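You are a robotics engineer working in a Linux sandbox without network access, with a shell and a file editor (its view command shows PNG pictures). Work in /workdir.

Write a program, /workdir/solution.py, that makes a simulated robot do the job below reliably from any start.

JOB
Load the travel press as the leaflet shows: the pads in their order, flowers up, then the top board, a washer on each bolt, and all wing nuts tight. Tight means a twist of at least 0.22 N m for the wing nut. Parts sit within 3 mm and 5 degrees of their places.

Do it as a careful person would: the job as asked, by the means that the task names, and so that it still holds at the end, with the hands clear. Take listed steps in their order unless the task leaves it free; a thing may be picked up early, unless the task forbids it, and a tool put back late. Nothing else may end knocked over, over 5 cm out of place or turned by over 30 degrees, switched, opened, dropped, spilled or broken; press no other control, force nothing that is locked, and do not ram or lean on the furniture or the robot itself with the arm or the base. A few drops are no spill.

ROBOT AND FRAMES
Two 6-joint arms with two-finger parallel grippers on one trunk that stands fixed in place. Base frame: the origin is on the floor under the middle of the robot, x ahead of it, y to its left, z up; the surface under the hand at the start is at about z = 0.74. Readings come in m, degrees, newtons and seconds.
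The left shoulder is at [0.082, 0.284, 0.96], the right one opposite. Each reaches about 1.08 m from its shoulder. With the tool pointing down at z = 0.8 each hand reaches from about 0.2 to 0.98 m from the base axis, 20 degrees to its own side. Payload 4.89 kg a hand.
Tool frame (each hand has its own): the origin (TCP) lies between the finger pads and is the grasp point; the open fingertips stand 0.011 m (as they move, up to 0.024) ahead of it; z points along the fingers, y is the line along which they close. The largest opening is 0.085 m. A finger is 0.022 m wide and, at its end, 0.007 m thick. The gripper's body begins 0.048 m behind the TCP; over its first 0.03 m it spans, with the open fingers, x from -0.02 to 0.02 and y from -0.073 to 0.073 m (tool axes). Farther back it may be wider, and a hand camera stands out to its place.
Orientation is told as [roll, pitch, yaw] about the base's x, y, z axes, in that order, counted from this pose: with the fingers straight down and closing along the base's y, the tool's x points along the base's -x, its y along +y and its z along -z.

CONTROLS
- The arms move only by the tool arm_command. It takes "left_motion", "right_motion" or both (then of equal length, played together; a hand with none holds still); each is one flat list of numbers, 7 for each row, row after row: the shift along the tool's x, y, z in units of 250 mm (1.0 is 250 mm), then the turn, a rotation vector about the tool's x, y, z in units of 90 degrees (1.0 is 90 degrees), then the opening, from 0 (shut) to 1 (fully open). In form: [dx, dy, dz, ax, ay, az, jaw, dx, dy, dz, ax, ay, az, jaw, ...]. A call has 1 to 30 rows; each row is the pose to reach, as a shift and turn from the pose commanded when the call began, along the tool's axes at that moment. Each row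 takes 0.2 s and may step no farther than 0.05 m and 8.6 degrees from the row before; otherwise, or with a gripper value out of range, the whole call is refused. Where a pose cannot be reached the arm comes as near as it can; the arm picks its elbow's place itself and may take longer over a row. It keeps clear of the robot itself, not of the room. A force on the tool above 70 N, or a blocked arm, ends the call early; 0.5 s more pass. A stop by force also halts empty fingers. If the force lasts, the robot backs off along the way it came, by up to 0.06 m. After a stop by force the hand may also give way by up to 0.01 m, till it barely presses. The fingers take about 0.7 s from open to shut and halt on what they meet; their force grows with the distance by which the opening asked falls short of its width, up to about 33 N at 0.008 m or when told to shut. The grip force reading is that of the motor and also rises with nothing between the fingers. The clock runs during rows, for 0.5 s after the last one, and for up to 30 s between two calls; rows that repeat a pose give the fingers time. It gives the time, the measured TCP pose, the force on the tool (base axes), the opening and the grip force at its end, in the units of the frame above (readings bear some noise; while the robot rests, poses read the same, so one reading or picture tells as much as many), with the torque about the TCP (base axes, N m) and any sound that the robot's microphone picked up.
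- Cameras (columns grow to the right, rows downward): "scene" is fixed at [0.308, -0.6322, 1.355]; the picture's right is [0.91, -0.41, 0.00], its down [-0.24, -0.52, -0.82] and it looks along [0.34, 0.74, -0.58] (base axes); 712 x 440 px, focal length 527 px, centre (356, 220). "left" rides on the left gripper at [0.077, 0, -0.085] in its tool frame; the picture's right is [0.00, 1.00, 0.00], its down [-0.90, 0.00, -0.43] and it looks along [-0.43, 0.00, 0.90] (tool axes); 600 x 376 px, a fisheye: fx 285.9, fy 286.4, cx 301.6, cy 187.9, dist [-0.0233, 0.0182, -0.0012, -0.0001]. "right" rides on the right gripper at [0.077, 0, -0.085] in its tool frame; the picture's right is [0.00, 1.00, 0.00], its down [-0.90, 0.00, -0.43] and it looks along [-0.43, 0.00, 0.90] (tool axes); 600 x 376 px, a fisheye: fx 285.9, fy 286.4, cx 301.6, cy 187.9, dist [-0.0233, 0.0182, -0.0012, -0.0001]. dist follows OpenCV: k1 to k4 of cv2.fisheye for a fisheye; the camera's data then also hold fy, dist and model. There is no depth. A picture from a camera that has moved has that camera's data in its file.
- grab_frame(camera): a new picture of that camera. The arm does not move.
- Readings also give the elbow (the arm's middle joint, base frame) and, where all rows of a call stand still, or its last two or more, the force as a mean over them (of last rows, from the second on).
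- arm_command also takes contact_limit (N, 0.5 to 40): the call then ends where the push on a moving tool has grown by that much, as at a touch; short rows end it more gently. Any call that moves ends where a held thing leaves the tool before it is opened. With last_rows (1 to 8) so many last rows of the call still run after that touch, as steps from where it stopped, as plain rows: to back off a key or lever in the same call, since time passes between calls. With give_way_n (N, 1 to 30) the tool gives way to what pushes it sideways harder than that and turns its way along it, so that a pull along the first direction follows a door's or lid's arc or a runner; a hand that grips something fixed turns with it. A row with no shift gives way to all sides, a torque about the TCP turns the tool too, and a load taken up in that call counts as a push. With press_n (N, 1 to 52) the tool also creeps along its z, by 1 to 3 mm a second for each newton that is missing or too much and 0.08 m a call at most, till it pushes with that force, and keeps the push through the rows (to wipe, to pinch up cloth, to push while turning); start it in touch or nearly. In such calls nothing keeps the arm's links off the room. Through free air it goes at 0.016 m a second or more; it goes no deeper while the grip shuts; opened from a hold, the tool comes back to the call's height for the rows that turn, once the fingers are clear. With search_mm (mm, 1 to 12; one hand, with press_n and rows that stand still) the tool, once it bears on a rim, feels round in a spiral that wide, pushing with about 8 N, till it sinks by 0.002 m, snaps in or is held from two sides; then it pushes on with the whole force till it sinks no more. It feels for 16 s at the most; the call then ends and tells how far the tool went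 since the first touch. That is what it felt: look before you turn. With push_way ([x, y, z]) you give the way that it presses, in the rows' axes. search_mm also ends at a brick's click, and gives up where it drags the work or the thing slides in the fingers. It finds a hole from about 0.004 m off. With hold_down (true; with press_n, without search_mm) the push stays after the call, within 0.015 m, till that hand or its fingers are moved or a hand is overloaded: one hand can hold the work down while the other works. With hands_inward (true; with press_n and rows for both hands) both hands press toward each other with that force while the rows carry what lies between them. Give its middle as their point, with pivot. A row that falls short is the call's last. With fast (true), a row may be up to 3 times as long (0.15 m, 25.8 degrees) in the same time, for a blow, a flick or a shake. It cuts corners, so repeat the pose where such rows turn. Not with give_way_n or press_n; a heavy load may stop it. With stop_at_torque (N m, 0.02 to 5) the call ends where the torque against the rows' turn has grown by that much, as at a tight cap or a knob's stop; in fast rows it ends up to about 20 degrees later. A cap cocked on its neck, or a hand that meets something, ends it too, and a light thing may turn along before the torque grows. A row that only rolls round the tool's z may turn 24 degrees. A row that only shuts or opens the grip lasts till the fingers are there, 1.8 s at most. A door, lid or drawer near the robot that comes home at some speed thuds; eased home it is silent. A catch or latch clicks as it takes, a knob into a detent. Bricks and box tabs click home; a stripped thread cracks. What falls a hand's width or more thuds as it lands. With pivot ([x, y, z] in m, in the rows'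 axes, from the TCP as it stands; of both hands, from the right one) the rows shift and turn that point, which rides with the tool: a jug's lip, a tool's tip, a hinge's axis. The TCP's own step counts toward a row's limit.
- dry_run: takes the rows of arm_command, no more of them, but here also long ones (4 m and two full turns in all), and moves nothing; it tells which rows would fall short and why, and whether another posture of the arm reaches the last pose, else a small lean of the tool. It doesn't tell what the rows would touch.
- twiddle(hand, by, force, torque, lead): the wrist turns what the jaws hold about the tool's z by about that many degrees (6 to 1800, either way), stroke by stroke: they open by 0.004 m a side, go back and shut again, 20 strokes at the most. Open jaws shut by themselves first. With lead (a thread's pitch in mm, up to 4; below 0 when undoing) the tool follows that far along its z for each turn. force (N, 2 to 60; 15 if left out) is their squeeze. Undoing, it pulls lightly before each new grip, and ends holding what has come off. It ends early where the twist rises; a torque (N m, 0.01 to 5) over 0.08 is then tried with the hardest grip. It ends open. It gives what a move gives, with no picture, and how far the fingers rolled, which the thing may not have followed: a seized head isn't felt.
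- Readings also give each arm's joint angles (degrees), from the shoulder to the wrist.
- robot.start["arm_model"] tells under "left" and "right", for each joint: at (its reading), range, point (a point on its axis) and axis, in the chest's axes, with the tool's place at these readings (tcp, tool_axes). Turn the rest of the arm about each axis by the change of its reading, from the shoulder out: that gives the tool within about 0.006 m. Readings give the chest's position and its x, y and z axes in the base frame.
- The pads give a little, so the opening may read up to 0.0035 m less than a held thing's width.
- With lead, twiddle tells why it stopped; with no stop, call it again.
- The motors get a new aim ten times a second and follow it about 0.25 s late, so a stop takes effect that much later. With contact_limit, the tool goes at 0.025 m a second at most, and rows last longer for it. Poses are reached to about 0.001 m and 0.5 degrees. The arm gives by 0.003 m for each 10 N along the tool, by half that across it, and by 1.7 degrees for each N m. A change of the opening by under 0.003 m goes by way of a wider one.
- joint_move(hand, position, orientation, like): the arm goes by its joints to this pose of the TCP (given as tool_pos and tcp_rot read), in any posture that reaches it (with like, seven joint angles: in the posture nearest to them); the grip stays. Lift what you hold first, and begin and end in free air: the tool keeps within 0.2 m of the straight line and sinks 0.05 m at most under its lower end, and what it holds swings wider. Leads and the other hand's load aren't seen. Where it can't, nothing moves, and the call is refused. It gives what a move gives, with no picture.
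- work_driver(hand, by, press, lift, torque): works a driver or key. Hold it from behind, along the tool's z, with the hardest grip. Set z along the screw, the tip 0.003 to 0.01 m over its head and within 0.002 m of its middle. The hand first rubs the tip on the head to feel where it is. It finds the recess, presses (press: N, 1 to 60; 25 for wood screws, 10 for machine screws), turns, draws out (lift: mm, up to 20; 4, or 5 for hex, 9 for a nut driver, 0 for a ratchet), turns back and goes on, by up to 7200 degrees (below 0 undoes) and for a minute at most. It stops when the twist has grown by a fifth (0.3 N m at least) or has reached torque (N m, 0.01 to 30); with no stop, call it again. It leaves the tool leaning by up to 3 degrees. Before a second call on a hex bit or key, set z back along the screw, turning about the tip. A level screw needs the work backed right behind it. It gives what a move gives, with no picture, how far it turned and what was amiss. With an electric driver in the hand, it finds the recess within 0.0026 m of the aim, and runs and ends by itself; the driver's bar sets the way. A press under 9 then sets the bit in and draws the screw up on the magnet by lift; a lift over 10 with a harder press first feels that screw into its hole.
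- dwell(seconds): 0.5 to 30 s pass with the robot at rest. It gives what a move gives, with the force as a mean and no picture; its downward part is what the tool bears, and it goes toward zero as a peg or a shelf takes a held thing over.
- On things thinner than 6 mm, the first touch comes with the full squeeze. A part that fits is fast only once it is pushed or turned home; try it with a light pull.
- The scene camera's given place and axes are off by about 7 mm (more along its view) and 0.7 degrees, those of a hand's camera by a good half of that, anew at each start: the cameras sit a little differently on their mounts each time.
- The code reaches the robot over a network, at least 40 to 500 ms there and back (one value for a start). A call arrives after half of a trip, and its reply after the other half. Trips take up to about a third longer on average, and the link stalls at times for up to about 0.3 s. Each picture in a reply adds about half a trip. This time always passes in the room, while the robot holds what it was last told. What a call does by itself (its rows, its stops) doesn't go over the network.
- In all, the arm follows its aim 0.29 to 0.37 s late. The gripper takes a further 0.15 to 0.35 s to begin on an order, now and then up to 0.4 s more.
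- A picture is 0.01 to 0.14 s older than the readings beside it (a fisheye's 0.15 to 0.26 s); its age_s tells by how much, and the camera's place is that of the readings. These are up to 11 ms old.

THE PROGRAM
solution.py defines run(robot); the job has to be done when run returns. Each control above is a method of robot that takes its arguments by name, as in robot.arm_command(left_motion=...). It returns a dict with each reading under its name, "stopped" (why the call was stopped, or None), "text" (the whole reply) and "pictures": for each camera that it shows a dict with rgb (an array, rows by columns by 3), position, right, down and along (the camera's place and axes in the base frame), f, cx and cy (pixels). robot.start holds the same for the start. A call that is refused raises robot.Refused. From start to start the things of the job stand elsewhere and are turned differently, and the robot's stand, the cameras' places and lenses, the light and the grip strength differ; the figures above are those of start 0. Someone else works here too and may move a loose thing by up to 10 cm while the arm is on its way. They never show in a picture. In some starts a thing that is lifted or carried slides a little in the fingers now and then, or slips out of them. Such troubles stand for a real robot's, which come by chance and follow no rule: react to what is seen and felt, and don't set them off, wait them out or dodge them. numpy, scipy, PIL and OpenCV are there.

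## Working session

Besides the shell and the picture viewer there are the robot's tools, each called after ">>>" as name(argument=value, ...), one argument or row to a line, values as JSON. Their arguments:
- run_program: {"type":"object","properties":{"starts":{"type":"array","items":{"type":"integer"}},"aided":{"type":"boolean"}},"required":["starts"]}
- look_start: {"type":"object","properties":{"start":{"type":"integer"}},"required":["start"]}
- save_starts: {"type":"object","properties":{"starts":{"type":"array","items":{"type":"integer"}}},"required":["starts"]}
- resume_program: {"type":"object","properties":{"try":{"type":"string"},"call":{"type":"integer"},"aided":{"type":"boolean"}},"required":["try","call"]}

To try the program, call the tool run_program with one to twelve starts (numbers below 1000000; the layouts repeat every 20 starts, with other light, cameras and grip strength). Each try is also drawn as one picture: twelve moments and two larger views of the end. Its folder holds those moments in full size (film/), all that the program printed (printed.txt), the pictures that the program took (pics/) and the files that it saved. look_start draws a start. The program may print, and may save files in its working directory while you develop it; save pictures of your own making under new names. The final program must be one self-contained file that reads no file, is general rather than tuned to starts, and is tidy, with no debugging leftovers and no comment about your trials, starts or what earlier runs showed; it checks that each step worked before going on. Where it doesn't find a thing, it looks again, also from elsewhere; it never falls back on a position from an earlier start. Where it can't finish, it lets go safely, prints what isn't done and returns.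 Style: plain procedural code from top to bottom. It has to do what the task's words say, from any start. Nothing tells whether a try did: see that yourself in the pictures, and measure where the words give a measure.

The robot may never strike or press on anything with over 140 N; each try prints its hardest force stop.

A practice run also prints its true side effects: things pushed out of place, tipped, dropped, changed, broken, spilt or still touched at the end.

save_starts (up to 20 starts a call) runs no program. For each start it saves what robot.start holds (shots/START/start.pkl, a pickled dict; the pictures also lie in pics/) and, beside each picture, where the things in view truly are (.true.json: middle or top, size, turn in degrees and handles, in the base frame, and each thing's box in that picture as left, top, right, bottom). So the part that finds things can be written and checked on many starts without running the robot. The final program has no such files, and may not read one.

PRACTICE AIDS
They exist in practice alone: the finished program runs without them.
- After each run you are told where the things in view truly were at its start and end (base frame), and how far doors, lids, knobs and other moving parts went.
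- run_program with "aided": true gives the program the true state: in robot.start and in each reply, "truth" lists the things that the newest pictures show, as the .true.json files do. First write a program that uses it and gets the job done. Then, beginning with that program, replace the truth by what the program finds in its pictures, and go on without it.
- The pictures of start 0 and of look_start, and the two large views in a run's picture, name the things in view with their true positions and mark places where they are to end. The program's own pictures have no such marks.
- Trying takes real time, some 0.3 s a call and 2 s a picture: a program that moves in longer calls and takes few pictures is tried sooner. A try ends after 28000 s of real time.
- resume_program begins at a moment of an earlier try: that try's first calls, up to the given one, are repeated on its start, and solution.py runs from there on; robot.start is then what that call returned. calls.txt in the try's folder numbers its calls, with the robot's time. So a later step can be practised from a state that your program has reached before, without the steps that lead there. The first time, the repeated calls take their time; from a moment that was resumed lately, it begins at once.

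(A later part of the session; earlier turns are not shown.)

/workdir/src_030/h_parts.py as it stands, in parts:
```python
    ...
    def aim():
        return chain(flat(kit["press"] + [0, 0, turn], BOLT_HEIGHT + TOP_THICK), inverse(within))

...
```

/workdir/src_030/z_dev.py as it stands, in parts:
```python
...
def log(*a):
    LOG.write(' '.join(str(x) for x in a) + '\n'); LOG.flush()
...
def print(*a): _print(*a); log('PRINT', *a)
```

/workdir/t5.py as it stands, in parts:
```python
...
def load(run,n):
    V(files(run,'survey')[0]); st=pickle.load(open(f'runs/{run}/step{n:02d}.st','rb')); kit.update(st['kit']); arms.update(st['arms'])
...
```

```bash
cd /workdir && cat > padyaw.py <<'E'
import sys,glob,re,numpy as np,pickle
for d in sorted(sum((glob.glob(f'runs/{a}*') for a in sys.argv[1:]),[])):
    last={};out=[]
    for l in open(d+'/log.txt'):
        if l.startswith('STEP') and int(l.split()[1]) in (7,8,12,13,14,15,16,17) or l.startswith('turned') and len(out)<11:
            if 'base' in last: out.append((l.split()[1] if l[0]=='S' else 't')+':'+''.join('%2d'%((last[n]-last['base']+45)%90-45) for n in ('green','yello','pink','blue','white') if n in last))
        for n,p,y in re.findall(r'([a-z]+)(\[[-\d,]+\])(-?\d+),\d+',l): last[n]=int(y)
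    print(d[14:].ljust(3),*out,sep='  ')
E
python padyaw.py 030 024; python - <<'E'
import pickle,glob
d=pickle.load(open(sorted(glob.glob('/workdir/runs/030_start112/s*.pkl'))[-1],'rb'))
for t in d['truth']: print(t)
E
```

```text
0    7: 0 0 0-1-1  8: 0 0-1-2-1
12   7: 0 0 0-1 0  8: 0 0 0-1 0
3    7:-1-1 0 1 0
41   7: 0-1 0 0 0  8: 0-1 0 0 0  12: 0-1 0 0 0  13:-1-1-1 0 0  14: 0 0 0 1 1  15: 0-1 0 1 0  16: 0-1-1 0 0  17: 0 0 0 1 1
44   7: 0 0 0 0 0  8: 0 0 0 0 0  12: 0 0 0 0 0  13: 0 0 0 0 0  14: 0 0 0 0 0  15: 0 0 0 0 0  16: 1 0 0 0 0  17: 0 0 0 0 0
45   7: 1 1 0 0-1  8: 1 1 0 0-1  12: 1 1 0 0 0  13: 1 1 1 0 0  14: 1 1 1 0 0  15: 1 1 0 0 0  16: 1 1 0-1 0  17: 1 0 0 0-1
49   7: 1 1 0 0 0  8: 1 1 0 0 0  12: 1 1 0 0 0  13: 0 0 0 0 0  14: 1 1 1 0 0  15: 0 0 0 0-1  16: 1 1 1 0-1  17: 1 1 1 0 0
53   7: 0 0 0 0 0  8: 0 0 0 0 0  12: 0 0 0 0 0  13: 0 0 0 1 1  14:-1 0-1-1 0  15: 0 0 0 1 1  16: 0 0 0 1 1  17: 0 0 0 1 1
56   7: 0 0 0 0 0  8: 0 0 0 0 0  12: 0 0 0 0 0  13: 0 0 1 0 1  14: 0 0 0 0 0  15: 0 0 0 0 1  16: 1 0 0 0 1  17:-1 0-1-2-1
57   7: 0 0 0 0 0  8: 0 0 0 0 0  12: 0 0 0 0 0  13: 1 1 0 0 0  14: 0 0-1 0 0  15: 0 0 0 0 0  16: 0 1 0 0 0  17: 1 1 0 1 1
59 
6    7: 1 0 0 0 0  8: 1 0 0 0 0
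102  7: 1 1 0-1 0  8: 1 1 0 0 0  12: 1 1 0 0 0  13: 1 1 0-1-1  14:-1 0-1-2-3  15:-1 0 0-2-1  16:-1 0-1-2-2  t:-1 0-1-2-2  t:-1-1-1-1-2  t:-1 0-1-2-2  t: 0 0-1-2-2  17:-1 0-1-2-2
103  7: 0 0 0 0 0  8: 0 1 0 0 0  12: 0 1 0 0 0  13:-1-1 1-1-1  14:-1 0 1 0 0  15:-1-1 0-1-1  16:-1-1 0-1-1  t: 0 0 1 1 0  t:-1 1 2 1 1  t:-1 0 1 1 0  t:-1-1 1 0 0  17:-1 0 1 0 0
106  7: 0 1 0 0 0  8: 0 1 0 0 0  12: 0 1 0 0 0  13: 0 1 1 1 1  14: 1 2 2 2 2  15: 1 1 1 1 1  16: 2 2 3 3 3  t: 1 2 2 2 2  t: 1 1 1 1 1  t: 1 1 2 2 2  t: 1 2 2 2 2  17: 1 1 1 1 1
107  7: 1 0 0 0 0  8: 1 0 0 0 0  12: 1 0 0 0 0  13: 0 0 0 0 0  14: 0 0 0-1 0  15: 0-1 0 0 0  16: 1-1 0-1 0  t: 0-1 0-1 0  t: 1 0 0 0 1  t: 0 0 0 0 1  t: 1 0 0 1 0  17: 1 0 0 0 1
108  7: 0 0 0 0 0  8: 0 0 0 0 0  12: 0 0 0 0 0  13: 0 0 0 0-1  14: 0 0 0 0 0  15: 0 0 0 0-1  16: 1 0 0 0-1  t: 1 0 1 1 0  t: 1 1 2 2 0  t:-1-1 1 1-1  t: 1 0 2 2 0  17: 1 0 2 2 0
110  7: 1 0 0 0 0  8: 1 0 0 0 0  12: 1 0 0 0 0  13: 1 0 0 0 0  14: 0-1-1-1-1  15:-1-1-1-2-1  16:-1-1 0-1-1  t: 0 0 0 0 0  t: 0 0 0 0 0  t: 0 0-1-1 0  t: 0 0 0 0 0  17:-1-1-1-1-1
111  7: 0 0 0-1-1  8: 0 0 0-1-1  12: 0 0 0-1-1  13: 1 1 0-1-1  14: 0 0-2-2-2  15: 0-1-2-2-2  16: 0 1-1-2-2  t: 1 3-1-1-2  t: 0 4-2-2-2  t: 1 1-3-3-3  t: 1 2-3-2-2  17: 1 2-3-2-3
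112  7: 2 0 0 0 0  8: 2 0 0 0 0  12: 2 0 0 0 0  13: 2 0 0 0 1  14: 2 0 0 0 1  15: 4 2 3 3 4  16: 4 2 3 3 3  t: 3 0 1 2 2  t: 3 0 0 1 1  t: 3 0 1 2 2  t: 3 0 0 2 2  17: 4 1 2 3 2
113  7: 0 0 0 0 0  8: 0 0 0 0 0  12: 0 0 0 0 0  13: 1 1 0 0 0  14: 1 1 1 1 1  15: 1 1 1 1 1  16: 1 1 1 1 1
114  7: 0 0 0 0 0  8: 0 0 0 0 0  12: 0 0 0 0 0  13: 0 1 0 0 0  14:-1 0 0 0 0  15:-1 1 0 0 0  16: 0 0 0 0 0  t: 0 1 1 0 0  t:-1 0 0 0-1  t:-1-1 0-1-1  t: 0 1 1 0 0  17: 0 0 1 0 0
115  7: 0 0 0 0 0  8: 0 0 0 0 0  12: 0 0 0-1 0  13: 0-1-1 0 0  14: 0-2-1 0-1  15: 0-2-2-2 0  16: 0-2-2-2-1  t:-1-3-2-2-1  t: 0-2-1-1 0  t: 0-1 1 1 2  t:-1-2-1-1 0  17:-1-2-1-1 0
118  7: 1 0 1 0 0  8: 1 0 1 0 1  12: 1 0 1 0 1  13: 0 0 0 0 0  14: 1 1 1 1 1  15: 0 0 0-1 0  16: 1 1 1 0 0  t: 1 1 1 0 1  t: 1 1 1 0 1  t: 1 0 0 0 0  t: 1 0 0 0 0  17: 0 0 0 0 0
{'name': 'green blotting pad', 'centre': [0.512, 0.127, 0.766], 'size': [0.124, 0.124, 0.004], 'yaw': -90.0, 'tilt': 0, 'foot_top_z': [0.764, 0.768]}
{'name': 'yellow blotting pad', 'centre': [0.512, 0.128, 0.77], 'size': [0.124, 0.124, 0.004], 'yaw': -93.0, 'tilt': 0, 'foot_top_z': [0.768, 0.772]}
{'name': 'pink blotting pad', 'centre': [0.512, 0.125, 0.774], 'size': [0.124, 0.124, 0.004], 'yaw': -92.0, 'tilt': 0, 'foot_top_z': [0.772, 0.776]}
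{'name': 'blue blotting pad', 'centre': [0.511, 0.124, 0.778], 'size': [0.124, 0.124, 0.004], 'yaw': -91.0, 'tilt': 0, 'foot_top_z': [0.776, 0.78]}
{'name': 'white blotting pad', 'centre': [0.511, 0.125, 0.782], 'size': [0.124, 0.124, 0.004], 'yaw': -91.0, 'tilt': 0, 'foot_top_z': [0.78, 0.784]}
{'name': 'travel press top', 'centre': [0.51, 0.126, 0.8], 'size': [0.14, 0.14, 0.032], 'yaw': -93.0, 'tilt': 0, 'foot_top_z': [0.784, 0.816]}
{'name': 'washer', 'centre': [0.46, 0.182, 0.795], 'size': [0.024, 0.024, 0.002], 'yaw': -70.0, 'tilt': 0, 'foot_top_z': [0.794, 0.796]}
{'name': 'washer', 'centre': [0.568, 0.177, 0.795], 'size': [0.024, 0.024, 0.002], 'yaw': -87.0, 'tilt': 0, 'foot_top_z': [0.794, 0.796]}
{'name': 'washer', 'centre': [0.562, 0.069, 0.795], 'size': [0.024, 0.024, 0.002], 'yaw': -115.0, 'tilt': 0, 'foot_top_z': [0.794, 0.796]}
{'name': 'washer', 'centre': [0.454, 0.075, 0.795], 'size': [0.024, 0.024, 0.002], 'yaw': -86.0, 'tilt': 0, 'foot_top_z': [0.794, 0.796]}
{'name': 'wing nut', 'centre': [0.568, 0.177, 0.806], 'size': [0.039, 0.016, 0.02], 'yaw': -155.0, 'tilt': 0, 'foot_top_z': [0.796, 0.816]}
{'name': 'wing nut', 'centre': [0.454, 0.075, 0.806], 'size': [0.039, 0.016, 0.02], 'yaw': 42.0, 'tilt': 0, 'foot_top_z': [0.796, 0.816]}
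{'name': 'wing nut', 'centre': [0.562, 0.07, 0.806], 'size': [0.039, 0.016, 0.02], 'yaw': -146.0, 'tilt': 0, 'foot_top_z': [0.796, 0.816]}
{'name': 'wing nut', 'centre': [0.46, 0.183, 0.806], 'size': [0.039, 0.016, 0.02], 'yaw': 31.0, 'tilt': 0, 'foot_top_z': [0.796, 0.816]}
{'name': 'travel press work board', 'centre': [0.502, 0.12, 0.756], 'size': [0.84, 0.32, 0.033], 'yaw': -90.0, 'tilt': 0, 'foot_top_z': [0.74, 0.773]}
{'name': 'travel press base', 'centre': [0.511, 0.126, 0.777], 'size': [0.14, 0.14, 0.056], 'yaw': -93.0, 'tilt': 0, 'foot_top_z': [0.749, 0.805]}
```

```bash
cd /workdir && diff <(sed -n '/^def start_nut/,/^def see_nut_on/p;/^def take_anew/,/^def take_nut/p;/^def seat/,/^def hop/p' src_024/h_parts.py) <(sed -n '/^def start_nut/,/^def see_nut_on/p;/^def take_anew/,/^def take_nut/p;/^def seat/,/^def hop/p' src/h_parts.py); cat > jit.py <<'E'
import sys,re,numpy as np
run,a,b=sys.argv[1],int(sys.argv[2]),int(sys.argv[3])
last={};step=0
for l in open(f'runs/{run}/log.txt'):
    if l.startswith('STEP'): step=int(l.split()[1])
    w=[]
    for n,p,y,t in re.findall(r'([a-z]+)(\[[-\d,]+\])(-?\d+),(\d+)',l):
        last[n]=(eval(p),int(y),int(t))
        if n=='wing': w.append((eval(p),y,t))
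    m=re.match(r'(\d+) ([\d.]+) (\S+) ([lr]) (\[.*?\]) (\[.*?\]) (\[.*?\]) T (\S+) o (\S+)',l)
    if a<=step<b and m and 'base' in last and not re.search('take_nut|look|hover|make_room',m[3]):
        P=np.array(eval(m[5]))
        print(m[1],m[3].split('/',1)[-1][-14:].ljust(14),m[5],m[6],m[7],m[8],'B',last['base'][0][:2],last['base'][1],'top',last['top'][0][2],last['top'][2],'pads',*[(last[n][1]-last['base'][1]+45)%90-45 for n in ('green','yello','pink','blue','white')],*[x for x in w if np.hypot(*(P-x[0])[:2])<15])
E
python jit.py 030_start112 14 15 | tail -28; python jit.py 030_start102 12 13
```

```text
629 travel/steer   [536.0,-20.2,798.5] [0.1,0.2,108.2] [0.4,-0.3,-0.3] 0.0 B [501, 119] -92 top 800 0 pads 4 0 3 3 4 ([536, -20, 779], '-161', '4')
630 sink           [535.6,-18.9,779.4] [0.1,0.2,108.2] [-0.6,0.1,0.5] -0.02 B [501, 119] -92 top 800 0 pads 4 0 3 3 4 ([536, -19, 760], '-161', '3')
631 let_go         [535.6,-18.9,779.4] [0.1,0.2,108.2] [-0.5,-0.2,0.2] 0.0 B [501, 119] -92 top 800 0 pads 4 0 3 3 4 ([535, -18, 759], '-161', '0')
632 let_go         [535.5,-18.8,883.5] [0.1,0.2,108.2] [1.0,-0.2,-0.1] 0.04 B [501, 119] -92 top 800 0 pads 4 0 3 3 4
633 travel/steer   [460.5,-519.6,998.7] [-0.2,-0.1,0.1] [-0.2,0.3,-0.2] 0.0 B [501, 119] -92 top 800 0 pads 4 0 3 3 4
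693 feel_bolt/sink [553.3,58.7,834.1] [0.0,-0.1,173.0] [-0.1,-0.2,0.6] -0.02 B [501, 119] -92 top 800 0 pads 4 0 3 3 4 ([554, 59, 815], '-97', '0')
696 feel_bolt/hop  [553.7,66.6,836.7] [0.0,-0.1,173.0] [-0.2,0.7,0.4] -0.01 B [501, 119] -92 top 800 0 pads 4 0 3 3 4 ([554, 66, 818], '-97', '0')
697 seat/sink      [554.1,66.1,832.5] [-0.2,-0.1,173.1] [-0.4,-0.4,1.0] 0.02 B [501, 119] -92 top 800 0 pads 4 2 3 3 4 ([555, 66, 813], '-97', '0')
698 start_nut      [554.4,65.3,832.2] [-0.2,0.0,43.3] [1.0,-2.7,0.7] 0.04 B [501, 119] -92 top 800 0 pads 4 2 3 3 4 ([554, 65, 813], '133', '0')
699 start_nut      [554.3,65.7,831.7] [-0.1,-0.2,-86.7] [1.8,-2.3,0.1] 0.02 B [501, 119] -92 top 800 0 pads 4 2 3 3 4 ([554, 66, 813], '3', '0')
700 take_anew      [554.2,65.7,832.3] [0.0,-0.1,93.3] [0.8,-1.1,1.1] 0.02 B [501, 119] -92 top 800 0 pads 4 2 3 3 4
701 start_nut      [554.0,66.0,831.4] [0.0,-0.2,-86.6] [1.2,0.3,0.5] 0.05 B [501, 119] -92 top 800 0 pads 4 2 3 3 4 ([554, 66, 812], '-177', '0')
702 take_anew      [553.8,64.6,831.9] [-0.2,0.0,93.2] [0.6,-0.4,0.9] 0.01 B [501, 119] -92 top 800 0 pads 4 2 3 3 4
703 start_nut      [554.6,67.2,831.4] [-0.2,0.1,-86.7] [-1.1,2.2,2.4] 0.0 B [501, 119] -92 top 800 0 pads 4 2 3 3 4 ([555, 66, 811], '3', '0')
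704 take_anew      [554.6,66.1,830.8] [0.1,-0.1,93.3] [1.7,0.5,0.7] 0.02 B [501, 119] -92 top 800 0 pads 4 2 3 3 4 ([554, 66, 811], '3', '0')
705 start_nut      [554.2,65.8,830.2] [0.1,-0.1,-86.8] [0.6,-0.1,3.5] 0.04 B [501, 119] -92 top 800 0 pads 4 2 3 3 4 ([554, 66, 811], '-177', '0')
706 take_anew      [554.1,65.7,830.0] [-0.1,0.1,93.4] [-0.2,-0.4,-0.3] -0.01 B [501, 119] -92 top 800 0 pads 4 2 3 3 4 ([554, 66, 811], '-178', '0')
707 start_nut      [554.2,65.9,829.6] [-0.1,0.0,-86.5] [-0.3,-0.9,1.0] 0.06 B [501, 119] -92 top 800 0 pads 4 2 3 3 4 ([554, 66, 810], '2', '0')
708 take_anew      [554.5,66.5,829.7] [0.2,-0.1,93.3] [-0.7,-0.1,0.5] 0.03 B [501, 119] -92 top 800 0 pads 4 2 3 3 4 ([555, 66, 810], '3', '0')
709 start_nut      [555.1,65.6,829.1] [0.1,-0.3,-86.7] [-0.6,-3.7,3.2] 0.03 B [501, 119] -92 top 800 0 pads 4 2 3 3 4 ([555, 66, 809], '-177', '0')
710 take_anew      [554.9,66.0,828.7] [0.0,0.0,93.4] [0.3,-0.9,0.4] 0.0 B [501, 119] -92 top 800 0 pads 4 2 3 3 4 ([555, 66, 809], '-178', '0')
711 start_nut      [554.4,65.6,827.8] [0.0,-0.1,-86.8] [1.3,-2.7,1.0] 0.05 B [501, 119] -92 top 800 0 pads 4 2 3 3 4 ([554, 66, 809], '2', '0')
712 take_anew      [554.6,66.4,827.6] [0.1,-0.1,93.3] [0.5,0.7,0.6] -0.01 B [501, 119] -92 top 800 0 pads 4 2 3 3 4
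713 start_nut      [554.3,65.4,826.9] [0.1,0.0,-86.7] [0.4,-0.6,-0.3] 0.06 B [501, 119] -92 top 800 0 pads 4 2 3 3 4 ([554, 66, 808], '-178', '0')
714 take_anew      [554.3,65.7,828.2] [0.0,-0.1,93.3] [-1.6,-0.8,2.7] -0.02 B [501, 119] -92 top 800 0 pads 4 2 3 3 4
715 start_nut      [554.3,66.0,827.3] [0.0,-0.1,-87.1] [0.1,0.6,2.4] 0.03 B [501, 119] -92 top 800 0 pads 4 2 3 3 4 ([554, 66, 808], '1', '0')
716 release        [554.2,66.1,826.5] [0.0,-0.1,-86.6] [0.8,0.1,0.6] 0.01 B [501, 119] -92 top 800 0 pads 4 2 3 3 4 ([554, 66, 808], '2', '0')
717 start_nut      [554.2,66.2,851.7] [0.0,-0.1,-86.6] [-0.2,0.2,-0.1] 0.0 B [501, 119] -92 top 800 0 pads 4 2 3 3 4
411 feel_bolt/sink [606.5,117.4,833.4] [0.2,-0.1,174.5] [-0.6,0.4,0.0] 0.02 B [552, 70] -90 top 800 0 pads 1 1 0 0 0 ([606, 117, 815], '85', '0')
414 feel_bolt/hop  [607.7,123.2,835.8] [0.2,-0.1,174.5] [-0.1,-0.5,0.3] -0.01 B [552, 70] -90 top 800 0 pads 1 1 0 0 0 ([607, 123, 817], '85', '0')
415 seat/sink      [608.2,123.6,833.2] [0.2,-0.1,174.5] [0.6,-0.4,0.6] -0.02 B [552, 70] -90 top 799 0 pads 0 0 0 -1 -1 ([607, 124, 815], '85', '5')
416 seat/hop       [606.6,124.1,835.9] [0.2,-0.1,174.5] [-0.2,-0.3,-1.0] 0.0 B [552, 70] -90 top 799 0 pads 0 0 0 -1 -1 ([606, 124, 817], '85', '5')
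417 seat/sink      [606.9,124.5,832.1] [0.2,-0.1,174.6] [0.2,-0.3,0.1] 0.02 B [552, 70] -90 top 799 0 pads 0 0 0 -1 -1 ([607, 124, 813], '85', '0')
418 start_nut      [606.6,124.2,831.7] [0.2,0.3,44.8] [-3.0,-1.0,0.7] 0.06 B [553, 71] -91 top 799 0 pads 1 1 1 0 0 ([607, 124, 813], '-45', '0')
419 start_nut      [607.4,124.6,831.2] [0.0,0.0,-85.3] [1.1,0.3,-0.6] 0.01 B [553, 71] -91 top 799 0 pads 1 1 1 -1 -1 ([608, 124, 813], '-175', '0')
420 take_anew      [607.5,123.6,831.4] [0.2,-0.1,94.7] [0.3,-0.1,1.0] 0.01 B [553, 71] -91 top 799 0 pads 1 1 1 -1 -1
421 start_nut      [607.4,124.0,830.8] [0.1,0.1,-85.0] [-1.4,-0.4,0.5] 0.0 B [553, 71] -91 top 799 0 pads 1 1 1 -1 -1 ([608, 124, 812], '5', '0')
422 take_anew      [607.3,124.1,830.7] [0.3,0.0,94.6] [0.9,1.0,-0.1] -0.01 B [553, 71] -91 top 799 0 pads 1 1 1 -1 -1
423 start_nut      [607.5,124.0,829.8] [0.1,0.0,-85.1] [-0.3,-2.0,-0.3] 0.05 B [551, 72] -92 top 799 0 pads 0 0 0 -1 -1 ([607, 124, 811], '-174', '0')
424 take_anew      [607.5,123.2,830.0] [0.0,-0.1,94.8] [-0.5,-0.7,2.3] -0.02 B [551, 72] -92 top 799 0 pads 0 0 0 -1 -1 ([607, 124, 811], '-175', '0')
425 start_nut      [608.2,123.8,829.3] [0.1,-0.1,-85.3] [2.4,1.4,0.0] 0.03 B [552, 72] -93 top 799 0 pads 1 1 0 -1 -1 ([608, 123, 811], '5', '0')
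426 take_anew      [607.9,123.7,829.5] [0.0,0.0,94.8] [-0.1,0.8,0.1] 0.01 B [551, 72] -93 top 799 0 pads 1 1 0 -1 -1
427 start_nut      [607.6,123.1,829.0] [-0.1,-0.1,-85.4] [0.4,-4.1,2.8] 0.06 B [551, 72] -93 top 799 0 pads 1 1 1 0 0 ([607, 124, 810], '-175', '0')
428 take_anew      [607.4,123.9,829.1] [0.1,-0.2,94.7] [0.2,0.2,2.8] 0.0 B [551, 72] -93 top 799 0 pads 1 1 1 0 0
429 start_nut      [607.3,123.8,828.4] [0.0,-0.2,-85.3] [-1.4,-4.3,1.1] 0.0 B [551, 72] -93 top 799 0 pads 1 1 1 0 0 ([607, 124, 809], '5', '0')
430 take_anew      [607.3,123.8,828.1] [0.1,0.2,94.9] [-0.2,-0.3,-0.5] 0.0 B [551, 72] -93 top 799 0 pads 1 1 1 0 0
431 start_nut      [607.2,124.2,827.5] [0.0,0.0,-85.3] [0.2,-0.9,3.1] 0.03 B [551, 72] -93 top 799 0 pads 1 1 1 0 0 ([607, 124, 809], '-175', '0')
432 take_anew      [607.1,123.7,827.5] [0.2,-0.1,94.9] [-0.6,0.0,0.0] -0.02 B [551, 72] -93 top 799 0 pads 1 1 1 0 0
433 start_nut      [607.9,124.5,826.9] [0.1,0.0,-85.0] [0.2,-0.8,-0.2] 0.04 B [550, 75] -95 top 800 0 pads 1 1 0 -1 -1 ([608, 124, 808], '5', '0')
434 take_anew      [608.1,124.1,827.2] [0.0,0.2,94.8] [0.3,-1.2,0.2] 0.04 B [550, 75] -95 top 800 0 pads 1 1 0 -1 -1
435 start_nut      [608.0,124.1,826.5] [0.0,0.0,-85.1] [0.4,-0.3,0.1] 0.03 B [550, 75] -95 top 800 0 pads 1 1 0 -1 -1 ([608, 124, 808], '-175', '0')
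436 release        [608.0,124.1,826.6] [0.0,0.0,-85.1] [0.7,0.0,0.3] 0.01 B [550, 75] -95 top 800 0 pads 1 1 0 -1 -1
437 start_nut      [607.3,123.9,851.3] [0.0,0.0,-85.1] [-0.1,0.1,-0.2] 0.01 B [550, 75] -95 top 800 0 pads 1 1 0 -1 -1
```

```bash
cd /workdir && python jit.py 030_start112 14 15 | head -13;echo; python jit.py 030_start102 13 14 | head -13; echo;  python jit.py 030_start106 12 16 | grep -v take_anew | grep "seat\|feel\|release"; echo; python jit.py 030_start111 13 14 | head -9; grep -h "^6[12][0-9] .*seat/sink" runs/030_start112/log.txt | cut -c1-520
```

```text
616 feel_bolt/sink [554.4,58.5,834.0] [0.1,0.2,173.2] [-0.3,-0.1,1.3] 0.02 B [501, 121] -92 top 800 0 pads 2 0 0 0 1 ([554, 59, 815], '-97', '1')
617 l_bolt/picture [553.3,58.3,834.0] [0.1,0.2,173.2] [0.2,0.0,-0.3] 0.01 B [501, 121] -92 top 800 0 pads 2 0 0 0 1 ([554, 58, 815], '-97', '1')
619 feel_bolt/hop  [554.5,64.9,835.8] [0.1,0.2,173.2] [0.2,-1.0,-0.3] -0.02 B [501, 121] -92 top 800 0 pads 2 0 0 0 1 ([555, 65, 817], '-97', '1')
620 seat/sink      [554.9,64.8,834.3] [0.1,0.2,173.2] [-0.4,0.4,0.5] -0.01 B [501, 121] -92 top 800 0 pads 2 0 0 0 1 ([555, 65, 815], '-97', '6')
621 seat/hop       [553.9,64.3,837.0] [0.1,0.2,173.2] [-0.6,-0.4,0.1] 0.02 B [501, 121] -92 top 800 0 pads 2 0 0 0 1 ([554, 64, 818], '-97', '6')
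622 seat/sink      [553.2,64.0,833.1] [0.3,0.2,173.2] [0.1,1.8,-3.7] -0.06 B [501, 119] -92 top 800 0 pads 2 0 0 0 1 ([553, 64, 814], '-97', '0')
623 seat/hop       [554.2,64.5,837.9] [0.1,0.2,173.2] [0.1,0.0,-0.5] -0.03 B [501, 119] -92 top 800 0 pads 2 0 0 0 1 ([554, 64, 818], '-97', '0')
624 seat/sink      [553.6,64.9,833.2] [0.1,0.2,173.2] [0.3,0.4,0.1] 0.03 B [501, 119] -92 top 800 0 pads 2 0 0 0 3 ([554, 65, 814], '-96', '0')
625 seat/hop       [554.9,65.3,836.5] [0.1,0.2,173.2] [0.3,-0.3,0.6] -0.01 B [501, 119] -92 top 800 0 pads 2 0 0 0 3 ([555, 65, 817], '-96', '0')
626 seat/sink      [555.1,65.8,834.0] [0.1,0.2,173.2] [0.9,-0.6,0.0] -0.03 B [501, 119] -92 top 800 0 pads 4 0 3 3 4 ([555, 66, 814], '-96', '4')
627 seat/hop       [552.0,65.6,836.9] [0.1,0.2,173.3] [-0.3,-0.7,-0.4] 0.03 B [501, 119] -92 top 800 0 pads 4 0 3 3 4 ([552, 66, 817], '-96', '4')
628 seat/sink      [551.3,65.2,834.8] [0.1,0.2,173.2] [-0.4,0.7,0.5] -0.01 B [501, 119] -92 top 800 0 pads 4 0 3 3 4 ([551, 65, 815], '-96', '4')
629 travel/steer   [536.0,-20.2,798.5] [0.1,0.2,108.2] [0.4,-0.3,-0.3] 0.0 B [501, 119] -92 top 800 0 pads 4 0 3 3 4 ([536, -20, 779], '-161', '4')

467 feel_bolt/sink [502.0,126.7,833.3] [0.1,-0.3,-179.6] [-0.1,-0.4,0.8] -0.03 B [550, 75] -95 top 800 0 pads 1 1 0 -1 -1 ([502, 127, 815], '91', '1')
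470 feel_bolt/hop  [501.7,133.3,835.8] [0.1,-0.3,-179.6] [0.1,-0.5,-0.1] -0.03 B [550, 75] -95 top 800 0 pads 1 1 0 -1 -1 ([502, 133, 818], '91', '1')
471 seat/sink      [501.9,133.7,832.9] [0.1,-0.3,-179.6] [-2.3,-0.7,0.1] 0.02 B [550, 75] -95 top 800 0 pads 0 0 0 -2 -1 ([501, 134, 815], '91', '4')
472 seat/hop       [501.8,133.6,835.8] [0.1,-0.3,-179.6] [-0.5,0.4,0.7] 0.0 B [550, 75] -95 top 800 0 pads 0 0 0 -2 -1 ([501, 134, 817], '91', '4')
473 seat/sink      [501.8,132.9,833.7] [0.1,-0.2,-179.6] [0.1,-0.5,0.2] -0.01 B [550, 74] -95 top 800 0 pads 1 1 0 -1 -1 ([501, 133, 815], '91', '6')
474 seat/hop       [501.9,132.8,835.8] [0.1,-0.3,-179.6] [0.4,0.6,0.0] -0.02 B [550, 74] -95 top 800 0 pads 1 1 1 -1 -1 ([501, 133, 817], '91', '6')
475 seat/sink      [502.0,132.9,833.5] [0.1,-0.3,-179.6] [-0.2,0.0,-0.1] 0.01 B [550, 74] -95 top 800 0 pads 1 1 1 -1 -1
476 seat/hop       [502.3,135.1,835.9] [0.1,-0.3,-179.6] [0.3,-0.4,-0.3] -0.03 B [550, 74] -95 top 800 0 pads 1 1 1 -1 -1 ([502, 135, 817], '91', '6')
477 seat/sink      [502.4,135.0,833.8] [0.1,-0.2,-179.6] [0.0,0.8,0.6] -0.02 B [550, 74] -95 top 800 0 pads 1 1 1 -1 -1 ([502, 135, 815], '91', '6')
478 seat/hop       [499.8,132.6,836.5] [0.1,-0.3,-179.6] [0.3,-0.4,0.2] -0.02 B [550, 75] -96 top 800 0 pads 2 1 1 -2 -1 ([499, 133, 818], '91', '4')
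479 seat/sink      [499.7,133.3,834.1] [0.1,-0.3,-179.6] [-0.4,-0.2,0.8] 0.05 B [550, 75] -96 top 800 0 pads 2 1 1 -2 -1 ([499, 133, 815], '91', '4')
480 travel/steer   [446.7,-62.0,853.8] [0.0,0.3,18.8] [-0.3,0.4,-0.2] 0.0 B [550, 75] -96 top 800 0 pads 2 1 1 -2 -1 ([447, -62, 835], '-71', '3')
481 travel/steer   [447.7,-62.4,798.3] [0.0,0.3,18.8] [0.5,-0.8,0.0] 0.01 B [550, 75] -96 top 800 0 pads 2 1 1 -2 -1 ([448, -62, 780], '-71', '3')

416 feel_bolt/sink [604.8,67.5,834.0] [0.3,-0.2,172.0] [0.1,-0.6,0.4] -0.01 B [552, 20] -90 top 799 0 pads 0 1 0 0 0 ([604, 68, 815], '82', '1')
419 feel_bolt/hop  [605.0,74.2,836.6] [0.3,-0.2,172.0] [0.4,-0.2,0.7] 0.01 B [552, 20] -90 top 799 0 pads 0 1 0 0 0 ([604, 74, 818], '82', '1')
420 seat/centre    [605.9,75.0,836.4] [0.3,-0.2,172.0] [0.7,0.2,-0.8] 0.0 B [552, 20] -90 top 799 0 pads 0 1 0 0 0 ([605, 75, 818], '82', '1')
421 seat/sink      [606.3,75.8,833.0] [0.5,-0.2,171.9] [1.4,2.2,0.2] -0.03 B [552, 21] -89 top 800 0 pads 0 1 1 1 1 ([606, 76, 814], '81', '0')
422 seat/hop       [606.3,73.8,836.7] [0.3,-0.2,172.0] [-0.2,0.4,0.6] 0.01 B [552, 21] -90 top 799 0 pads 1 2 2 2 2 ([606, 74, 818], '81', '0')
423 seat/sink      [606.4,74.5,832.5] [0.3,-0.2,172.0] [0.0,0.9,1.3] 0.01 B [552, 21] -90 top 799 0 pads 1 2 2 2 2 ([606, 75, 814], '81', '0')
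442 release        [606.4,74.9,826.1] [0.0,-0.1,-88.0] [0.6,-0.1,0.3] -0.01 B [550, 23] -92 top 800 0 pads 0 1 1 1 1
533 feel_bolt/sink [499.6,72.3,833.3] [0.0,-0.2,177.3] [0.6,0.1,0.5] -0.03 B [550, 23] -92 top 800 0 pads 0 1 1 1 1 ([499, 72, 815], '-93', '2')
536 feel_bolt/hop  [498.5,78.9,835.0] [0.0,-0.3,177.3] [0.9,-0.1,-0.9] 0.0 B [550, 23] -92 top 800 0 pads 0 1 1 1 1 ([498, 79, 816], '-93', '2')
537 seat/sink      [498.3,78.5,832.3] [0.3,-0.2,177.3] [-0.3,1.3,-2.1] 0.0 B [550, 23] -92 top 800 0 pads 1 1 1 1 1 ([498, 78, 814], '-93', '0')
538 seat/hop       [499.1,78.4,836.0] [0.0,-0.2,177.3] [0.8,0.0,-0.4] 0.01 B [550, 23] -92 top 800 0 pads 1 1 1 1 1 ([498, 79, 817], '-93', '0')
539 seat/sink      [498.9,78.7,831.9] [0.0,-0.2,177.3] [0.0,1.2,1.0] -0.02 B [550, 23] -92 top 800 0 pads 1 1 1 1 1 ([498, 79, 814], '-93', '0')
558 release        [499.0,78.0,825.9] [0.0,0.0,-82.5] [-0.2,-0.6,0.1] -0.03 B [550, 22] -93 top 800 0 pads 1 2 2 2 2
591 feel_bolt/sink [600.8,-41.5,833.4] [0.1,0.0,163.8] [-0.6,-0.2,0.0] 0.01 B [550, 22] -93 top 800 0 pads 1 2 2 2 2 ([600, -41, 815], '74', '0')
594 feel_bolt/hop  [602.4,-35.8,835.6] [0.1,0.0,163.8] [-0.4,-1.0,0.2] -0.01 B [550, 22] -93 top 800 0 pads 1 2 2 2 2 ([602, -36, 817], '74', '0')
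595 seat/sink      [602.2,-35.7,832.8] [0.1,0.0,163.8] [-0.2,-0.3,0.6] 0.01 B [550, 22] -93 top 800 0 pads 0 1 1 1 1 ([601, -36, 815], '73', '4')
596 seat/hop       [601.8,-34.6,835.3] [0.1,0.0,163.8] [0.4,0.0,-0.4] 0.0 B [550, 22] -93 top 800 0 pads 0 1 1 1 1 ([601, -35, 817], '73', '4')
597 seat/sink      [601.9,-35.8,831.8] [-0.1,0.0,163.8] [0.1,-0.7,0.7] -0.01 B [551, 21] -93 top 800 0 pads 0 1 1 1 1 ([601, -36, 813], '73', '0')
616 release        [601.8,-35.6,826.3] [0.0,-0.1,-96.2] [-0.2,0.2,0.7] 0.0 B [551, 22] -93 top 800 0 pads 1 1 1 1 1
652 feel_bolt/sink [488.7,-30.9,832.7] [-0.5,-0.5,106.3] [0.4,0.6,0.2] 0.02 B [551, 22] -93 top 800 0 pads 1 1 1 1 1 ([489, -31, 815], '16', '2')
655 feel_bolt/hop  [495.6,-29.4,835.0] [-0.5,-0.5,106.3] [0.7,-0.9,-0.1] 0.04 B [551, 22] -93 top 800 0 pads 1 1 1 1 1 ([496, -29, 817], '16', '2')
656 seat/centre    [494.4,-29.1,835.0] [-0.5,-0.5,106.3] [0.1,0.5,0.4] 0.01 B [551, 22] -93 top 800 0 pads 1 1 1 1 1 ([494, -29, 817], '16', '2')
657 seat/sink      [493.9,-29.5,833.1] [-0.5,-0.5,106.3] [-0.4,0.0,0.9] 0.0 B [551, 22] -93 top 800 0 pads 1 1 1 1 1 ([494, -29, 815], '16', '2')
658 seat/hop       [493.9,-30.4,835.8] [-0.5,-0.5,106.3] [0.5,-0.3,-0.9] 0.04 B [551, 22] -93 top 800 0 pads 1 1 1 1 1 ([494, -30, 818], '16', '2')
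659 seat/sink      [494.1,-29.5,831.4] [0.0,-0.6,106.3] [0.6,-0.3,1.1] -0.04 B [551, 22] -93 top 800 0 pads 1 1 1 1 1 ([494, -29, 813], '16', '0')
678 release        [494.5,-30.0,825.2] [-0.4,0.5,-153.8] [-0.1,-0.4,-0.4] -0.01 B [551, 21] -94 top 800 0 pads 2 2 3 3 3

485 feel_bolt/sink [592.2,72.6,833.3] [0.2,-0.1,119.0] [-1.2,0.6,0.4] 0.03 B [652, 20] -91 top 800 0 pads 1 0 0 -1 -1 ([592, 72, 815], '29', '1')
488 feel_bolt/hop  [596.8,74.3,836.5] [0.3,-0.1,119.0] [0.5,0.3,-0.2] 0.04 B [652, 20] -91 top 800 0 pads 1 0 0 -1 -1 ([597, 74, 818], '29', '1')
489 seat/sink      [596.5,74.6,832.3] [0.0,-0.1,119.0] [-2.1,0.0,-2.9] -0.02 B [650, 20] -90 top 800 0 pads 1 -1 0 0 0 ([597, 74, 814], '29', '0')
490 seat/hop       [596.6,74.4,837.1] [0.3,-0.1,119.0] [-0.9,0.7,0.5] 0.0 B [650, 20] -90 top 800 0 pads 1 -1 0 0 0 ([597, 74, 819], '29', '1')
491 seat/sink      [597.0,75.3,832.5] [0.1,-0.1,119.0] [-1.4,0.3,-1.7] 0.02 B [651, 21] -90 top 800 0 pads 0 -1 -2 -2 -2 ([597, 75, 814], '29', '0')
492 seat/hop       [597.7,73.0,836.9] [0.2,-0.1,119.0] [0.5,-0.1,0.1] -0.01 B [651, 21] -90 top 800 0 pads 0 -1 -2 -2 -2 ([598, 73, 819], '29', '1')
493 seat/sink      [596.9,74.2,831.9] [0.2,0.0,119.0] [-0.8,-0.1,0.6] -0.01 B [651, 21] -90 top 800 0 pads 0 -1 -1 -2 -2 ([597, 74, 813], '29', '0')
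494 start_nut      [597.1,74.2,831.4] [0.1,-0.1,-10.8] [1.1,-0.7,0.2] 0.07 B [651, 21] -90 top 800 0 pads 0 -1 -2 -2 -2 ([597, 74, 813], '-101', '0')
495 start_nut      [597.1,74.3,831.0] [0.0,0.0,-141.0] [-3.3,0.4,0.2] 0.05 B [651, 21] -90 top 800 0 pads 0 -1 -2 -2 -2 ([597, 74, 813], '129', '0')
620 1048.4 start_nut/seat/sink r [554.9,64.8,834.3] [0.1,0.2,173.2] [-0.4,0.4,0.5] T -0.01 o 38.9 43.2 >> TOUCH | wing[555,65,815]-97,6 wing[448,175,808]-164,0
622 1051.0 start_nut/seat/sink r [553.2,64.0,833.1] [0.3,0.2,173.2] [0.1,1.8,-3.7] T -0.06 o 38.9 43.5 >> TOUCH | green[500,120,766]-90,0 yello[501,121,770]-92,0 pink[501,117,774]-92,0 blue[501,117,778]-92,0 white[501,118,782]-91,0 top[501,119,800]-92,0 washe[449,174,795]-93,0 washe[557,172,795]-89,0 washe[553,64,795]-92,0 washe[445,67,795]-90,0 wing[556,172,808]8,0 wing[553,64,814]-97,0 base[501,119,777]-92,0
624 1054.4 start_nut/seat/sink r [553.6,64.9,833.2] [0.1,0.2,173.2] [0.3,0.4,0.1] T 0.03 o 38.9 43.7 >> TOUCH | white[502,121,782]-89,0 washe[449,175,795]-94,0 washe[556,173,795]-84,0 washe[555,65,795]-103,0 washe[447,67,795]-88,0 wing[554,65,814]-96,0
626 1057.4 start_nut/seat/sink r [555.1,65.8,834.0] [0.1,0.2,173.2] [0.9,-0.6,0.0] T -0.03 o 38.9 43.0 >> TOUCH | green[502,122,766]-88,0 pink[503,120,774]-89,0 blue[503,120,778]-89,0 white[503,121,782]-88,0 top[502,120,800]-90,0 washe[555,174,795]-84,0 washe[555,66,795]-101,0 wing[555,66,814]-96,4 wing[448,175,808]-163,0
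628 1060.2 start_nut/seat/sink r [551.3,65.2,834.8] [0.1,0.2,173.2] [-0.4,0.7,0.5] T -0.01 o 38.9 43.6 >> TOUCH | wing[551,65,815]-96,4
```

```bash
cd /workdir && cat > pecks.py <<'E'
import sys,re,glob,numpy as np
rows=[]
for d in sorted(sum((glob.glob(f'runs/{a}*') for a in sys.argv[1:]),[])):
    last={};c=None;held=None
    for l in open(d+'/log.txt'):
        if l.startswith('STEP'): c=eval(l[l.index('('):l.index('call')])[0] if 'start_nut' in l else None
        if l.startswith('CORNER'): c=eval(l[7:])
        before=dict(last)
        m=re.match(r'(\d+) ([\d.]+) (\S+) ([lr]) (\[.*?\]) (\[.*?\]) (\[.*?\]) T (\S+) o (\S+)',l)
        for n,p,y,t in re.findall(r'([a-z]+)(\[[-\d,]+\])(-?\d+),(\d+)',l):
            last[n]=(np.array(eval(p)),int(y),int(t))
            if n=='wing' and m and np.hypot(*(np.array(eval(m[5]))-eval(p))[:2])<9 and eval(p)[2]>811: held=last[n]
        if '= feel_bolt' in l: aim=np.array(eval(re.search(r'\[.*\]',l)[0]))*1000; k=0
        if l.startswith('in hand'): slid=float(re.search(r'\[\s*(\S+)',l)[1])*1000
        if c and m and m[3].endswith('seat/sink') and 'base' in before:
            P=np.array(eval(m[5])); b,y,_=before['base']; a=np.radians(y+90); R=np.array([[np.cos(a),-np.sin(a)],[np.sin(a),np.cos(a)]])
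            bolt=b[:2]+R@np.array(c)*54; t=np.radians(eval(m[6])[2]); T=np.array([[-np.cos(t),-np.sin(t)],[-np.sin(t),np.cos(t)]])
            dp=max(abs(last[n][1]-before[n][1]) for n in ('green','yello','pink','blue','white'))
            rows.append((round(aim[2]-P[2],1),held[2],f"{d[5:8]}_{d[14:]} {m[1]} k{k} f{m[7]} miss",(T@(P-aim)[:2]).round(1),'true',(T@(P[:2]-bolt)).round(1),f'slid {slid:.1f} dp {dp}')); k+=1
for r in sorted(rows,key=lambda r:r[0]):
    if r[0]<1.3 or '-v' in sys.argv: print(*r)
ok=np.array([r[3] for r in rows if r[0]>=1.3]); print(len(ok),'good; miss rms',np.sqrt((ok**2).mean(0)),'max',abs(ok).max(0),'tilts',[r[1] for r in rows if r[0]>=1.1 and r[1]],'dp',[r[-1][-1] for r in rows if r[0]>=1.3 and r[-1][-1]>'1'])
E
python pecks.py 030 024
```

```text
-1.4 5 024_45 577 k4 f[-0.8,0.8,1.0] miss [-0.8  0.4] true [-0.1 -0.4] slid 0.7 dp 0
-1.2 4 024_49 660 k4 f[0.2,-0.6,0.6] miss [-1.8  0.9] true [-2.1 -0.5] slid 0.6 dp 0
-0.9 5 030_103 440 k4 f[-0.4,-0.3,0.9] miss [-0.8  0.1] true [0.2 1. ] slid -0.2 dp 0
-0.9 4 030_115 457 k4 f[3.2,1.9,-0.5] miss [-1.4  0. ] true [-1.5  0.9] slid 0.3 dp 1
-0.8 4 030_102 479 k4 f[-0.4,-0.2,0.8] miss [-1.8  0.4] true [-2.2  1. ] slid 0.3 dp 0
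-0.8 6 030_110 483 k4 f[0.0,-0.8,1.0] miss [-1.5 -0.2] true [-0.7  0.4] slid -0.0 dp 0
-0.8 3 030_111 636 k3 f[-0.8,-0.5,0.3] miss [ 0.9 -1.4] true [ 2.2 -1.9] slid 0.4 dp 0
-0.8 4 030_112 628 k4 f[-0.4,0.7,0.5] miss [-2.5 -0. ] true [-2.  -1.8] slid 0.0 dp 0
-0.6 5 024_45 575 k3 f[-0.5,0.1,0.1] miss [ 0.5 -1. ] true [ 1.3 -1.9] slid 0.7 dp 0
-0.6 5 030_103 438 k3 f[0.6,0.3,0.4] miss [ 0.6 -1.4] true [ 1.5 -0.6] slid -0.2 dp 0
-0.5 6 030_102 477 k3 f[0.0,0.8,0.6] miss [ 0.9 -1.3] true [ 1.5 -2.5] slid 0.3 dp 0
-0.5 2 030_106 657 k0 f[-0.4,0.0,0.9] miss [-0.4 -0. ] true [0.3 0.4] slid 0.2 dp 0
-0.4 4 024_45 571 k1 f[0.2,-0.1,-0.3] miss [0.1 0.4] true [ 0.8 -0.5] slid 0.7 dp 0
-0.4 6 030_102 473 k1 f[0.1,-0.5,0.2] miss [0.3 0.8] true [0.9 0.6] slid 0.3 dp 1
-0.4 6 030_115 451 k1 f[-0.4,0.1,0.6] miss [ 0.7 -0.2] true [ 1.6 -0.3] slid 0.3 dp 1
-0.3 2 024_49 652 k0 f[0.1,0.3,0.4] miss [-0.6 -1.1] true [-1.8 -1.4] slid 0.6 dp 0
-0.3 5 024_53 593 k4 f[0.5,-0.3,1.0] miss [-0.6  0.4] true [-0.9  1.7] slid 0.3 dp 0
-0.3 4 030_103 569 k3 f[-0.6,-0.7,0.2] miss [ 0.7 -0.4] true [ 1.7 -1.3] slid -0.9 dp 2
-0.3 6 030_112 620 k0 f[-0.4,0.4,0.5] miss [ 1.1 -0. ] true [1.8 0.1] slid 0.0 dp 0
-0.2 6 030_102 475 k2 f[-0.2,0.0,-0.1] miss [0.5 0.8] true [ 1.1 -0.4] slid 0.3 dp 0
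-0.2 5 030_103 434 k1 f[-0.3,0.7,0.3] miss [ 0.4 -0.5] true [1.4 0.4] slid -0.2 dp 0
-0.1 4 024_49 658 k3 f[-0.3,0.2,0.9] miss [ 0.9 -0.8] true [ 0.6 -2.1] slid 0.6 dp 1
-0.1 5 024_57 463 k0 f[0.3,-0.7,1.2] miss [ 0.8 -0.1] true [ 1.9 -0.3] slid 0.0 dp 1
-0.1 5 030_103 567 k2 f[-0.1,0.7,0.6] miss [0.4 1.3] true [1.5 1.4] slid -0.9 dp 1
-0.1 3 030_111 634 k2 f[-0.7,0.3,0.0] miss [-0.  1.] true [1.2 0.5] slid 0.4 dp 1
0.0 3 024_45 573 k2 f[0.2,-0.3,-0.3] miss [0.3 0.5] true [ 1.  -0.4] slid 0.7 dp 0
0.0 4 030_102 641 k3 f[-0.3,-0.4,0.6] miss [ 0.4 -1. ] true [ 0.6 -1.3] slid 0.1 dp 0
0.0 6 030_110 481 k3 f[0.2,-0.9,-0.1] miss [ 0.6 -0.4] true [1.4 0.1] slid -0.0 dp 1
0.0 4 030_112 626 k3 f[0.9,-0.6,0.0] miss [ 1.2 -1. ] true [ 1.7 -2.9] slid 0.0 dp 3
0.1 5 024_57 521 k0 f[-0.5,0.3,0.1] miss [0.5 0.3] true [-0.4  0.4] slid 0.7 dp 1
0.1 5 030_102 643 k4 f[0.5,0.2,0.4] miss [-0.9  0.8] true [-0.7  0.5] slid 0.1 dp 0
0.1 5 030_103 436 k2 f[0.6,0.1,0.1] miss [0.6 1. ] true [1.6 1.8] slid -0.2 dp 1
0.2 5 024_57 465 k1 f[0.8,-0.7,0.2] miss [ 0.8 -0.3] true [ 1.9 -0.5] slid 0.0 dp 0
0.2 5 030_102 415 k0 f[0.6,-0.4,0.6] miss [0.8 0.4] true [2.2 0.2] slid 0.3 dp 1
0.2 1 030_111 638 k4 f[0.0,0.2,-0.1] miss [-1.5  0.9] true [-0.3  0.3] slid 0.4 dp 0
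0.2 4 030_114 487 k0 f[-0.3,-0.4,1.2] miss [-0.3 -0.4] true [-0.  -1.6] slid 0.3 dp 1
0.3 5 024_53 591 k3 f[1.0,-0.2,0.5] miss [ 0.5 -0.8] true [ 1.  -0.6] slid 0.3 dp 1
0.3 5 030_103 432 k0 f[0.4,0.7,1.2] miss [ 0.3 -0.6] true [ 1.1 -0.7] slid -0.2 dp 1
0.3 4 030_111 707 k0 f[-0.5,-0.6,0.7] miss [-1.4 -0.4] true [-1.7  0.2] slid 0.3 dp 1
0.4 4 030_102 471 k0 f[-2.3,-0.7,0.1] miss [0.4 0. ] true [ 1.  -0.2] slid 0.3 dp 1
0.4 4 030_115 449 k0 f[-0.5,1.3,-0.1] miss [-0.2 -0.5] true [ 0.7 -0.6] slid 0.3 dp 0
0.5 4 030_110 477 k1 f[0.7,-0.5,0.6] miss [-0.3  0. ] true [0.5 0.6] slid -0.0 dp 0
0.5 4 030_110 479 k2 f[-0.7,0.5,-0.7] miss [-0.1  0.5] true [0.7 1.1] slid -0.0 dp 0
0.6 4 030_106 595 k0 f[-0.2,-0.3,0.6] miss [0.1 0.3] true [1.3 0.6] slid 0.0 dp 1
0.6 1 030_111 632 k1 f[-0.5,0.5,0.1] miss [-0.7  0.4] true [-0.6 -0.8] slid 0.4 dp 1
0.7 4 024_53 585 k0 f[-0.1,0.3,0.2] miss [0.4 0. ] true [0.9 0.2] slid 0.3 dp 0
0.7 4 024_53 587 k1 f[-0.5,-0.1,0.8] miss [-0.  0.] true [0.5 0.2] slid 0.3 dp 0
0.7 5 024_53 589 k2 f[-0.5,1.2,0.3] miss [0.4 0.5] true [0.9 0.7] slid 0.3 dp 0
0.7 4 030_102 639 k2 f[0.0,0.8,0.4] miss [-0.8  0.5] true [-0.6  0.2] slid 0.1 dp 0
0.7 4 030_110 475 k0 f[0.2,0.6,0.4] miss [ 0.1 -0. ] true [0.9 0.6] slid -0.0 dp 1
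0.7 1 030_115 455 k3 f[-1.3,0.3,0.5] miss [ 0.5 -0.7] true [-0.5 -1.7] slid 0.3 dp 2
0.7 4 030_115 525 k0 f[-0.1,0.2,-0.6] miss [ 0.2 -0.9] true [-0.6 -1.5] slid -0.3 dp 1
0.8 4 030_102 635 k0 f[0.1,0.4,0.4] miss [-0.3 -0. ] true [-1.9  0.9] slid 0.1 dp 1
0.8 3 030_102 637 k1 f[0.0,0.4,-0.5] miss [-0.2  0. ] true [ 0.  -0.3] slid 0.1 dp 0
0.8 3 030_103 563 k0 f[0.4,-0.3,0.1] miss [ 0.1 -0.3] true [ 1.2 -0.2] slid -0.9 dp 1
0.8 0 030_111 491 k1 f[-1.4,0.3,-1.7] miss [-0.7  0.2] true [-0.7 -1.5] slid -0.4 dp 2
0.8 0 030_112 624 k2 f[0.3,0.4,0.1] miss [-0.2  0. ] true [ 0.3 -1.8] slid 0.0 dp 2
0.9 3 030_103 565 k1 f[0.2,0.4,0.3] miss [ 0.1 -0.8] true [ 1.2 -0.7] slid -0.9 dp 0
0.9 0 030_111 630 k0 f[0.1,0.2,-0.3] miss [0.3 1.1] true [-0.4  1.1] slid 0.4 dp 1
0.9 0 030_112 622 k1 f[0.1,1.8,-3.7] miss [-0.5  1. ] true [0.3 1.1] slid 0.0 dp 0
1.0 0 024_45 569 k0 f[-1.0,-0.4,0.1] miss [-0.1  0.3] true [-0.3  0.6] slid 0.7 dp 1
1.0 1 024_49 656 k2 f[-0.6,0.5,0.1] miss [-0.2  0.7] true [0.6 1.2] slid 0.6 dp 1
1.0 0 030_106 421 k0 f[1.4,2.2,0.2] miss [ 0.  -1.4] true [ 0.  -1.8] slid 0.0 dp 2
1.0 0 030_106 537 k0 f[-0.3,1.3,-2.1] miss [-1.1  0.3] true [0.4 0.3] slid 0.3 dp 1
1.0 0 030_111 489 k0 f[-2.1,0.0,-2.9] miss [-0.3  1. ] true [-0.9  2.3] slid -0.4 dp 2
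1.0 0 030_115 453 k2 f[-0.1,-0.2,-1.0] miss [0.1 1.2] true [1.  2.1] slid 0.3 dp 2
1.1 0 024_49 654 k1 f[1.1,1.9,-1.0] miss [ 0.7 -0.3] true [-0.5 -0.7] slid 0.6 dp 1
1.1 0 030_103 571 k4 f[0.4,0.3,0.4] miss [-1.   0.2] true [0.2 0.2] slid -0.9 dp 1
1.2 0 030_106 659 k1 f[0.6,-0.3,1.1] miss [-0.4 -0.2] true [0.3 0.3] slid 0.2 dp 0
72 good; miss rms [0.4685972  0.42573466] max [1.2 1. ] tilts [] dp ['2', '2', '2', '2']
```

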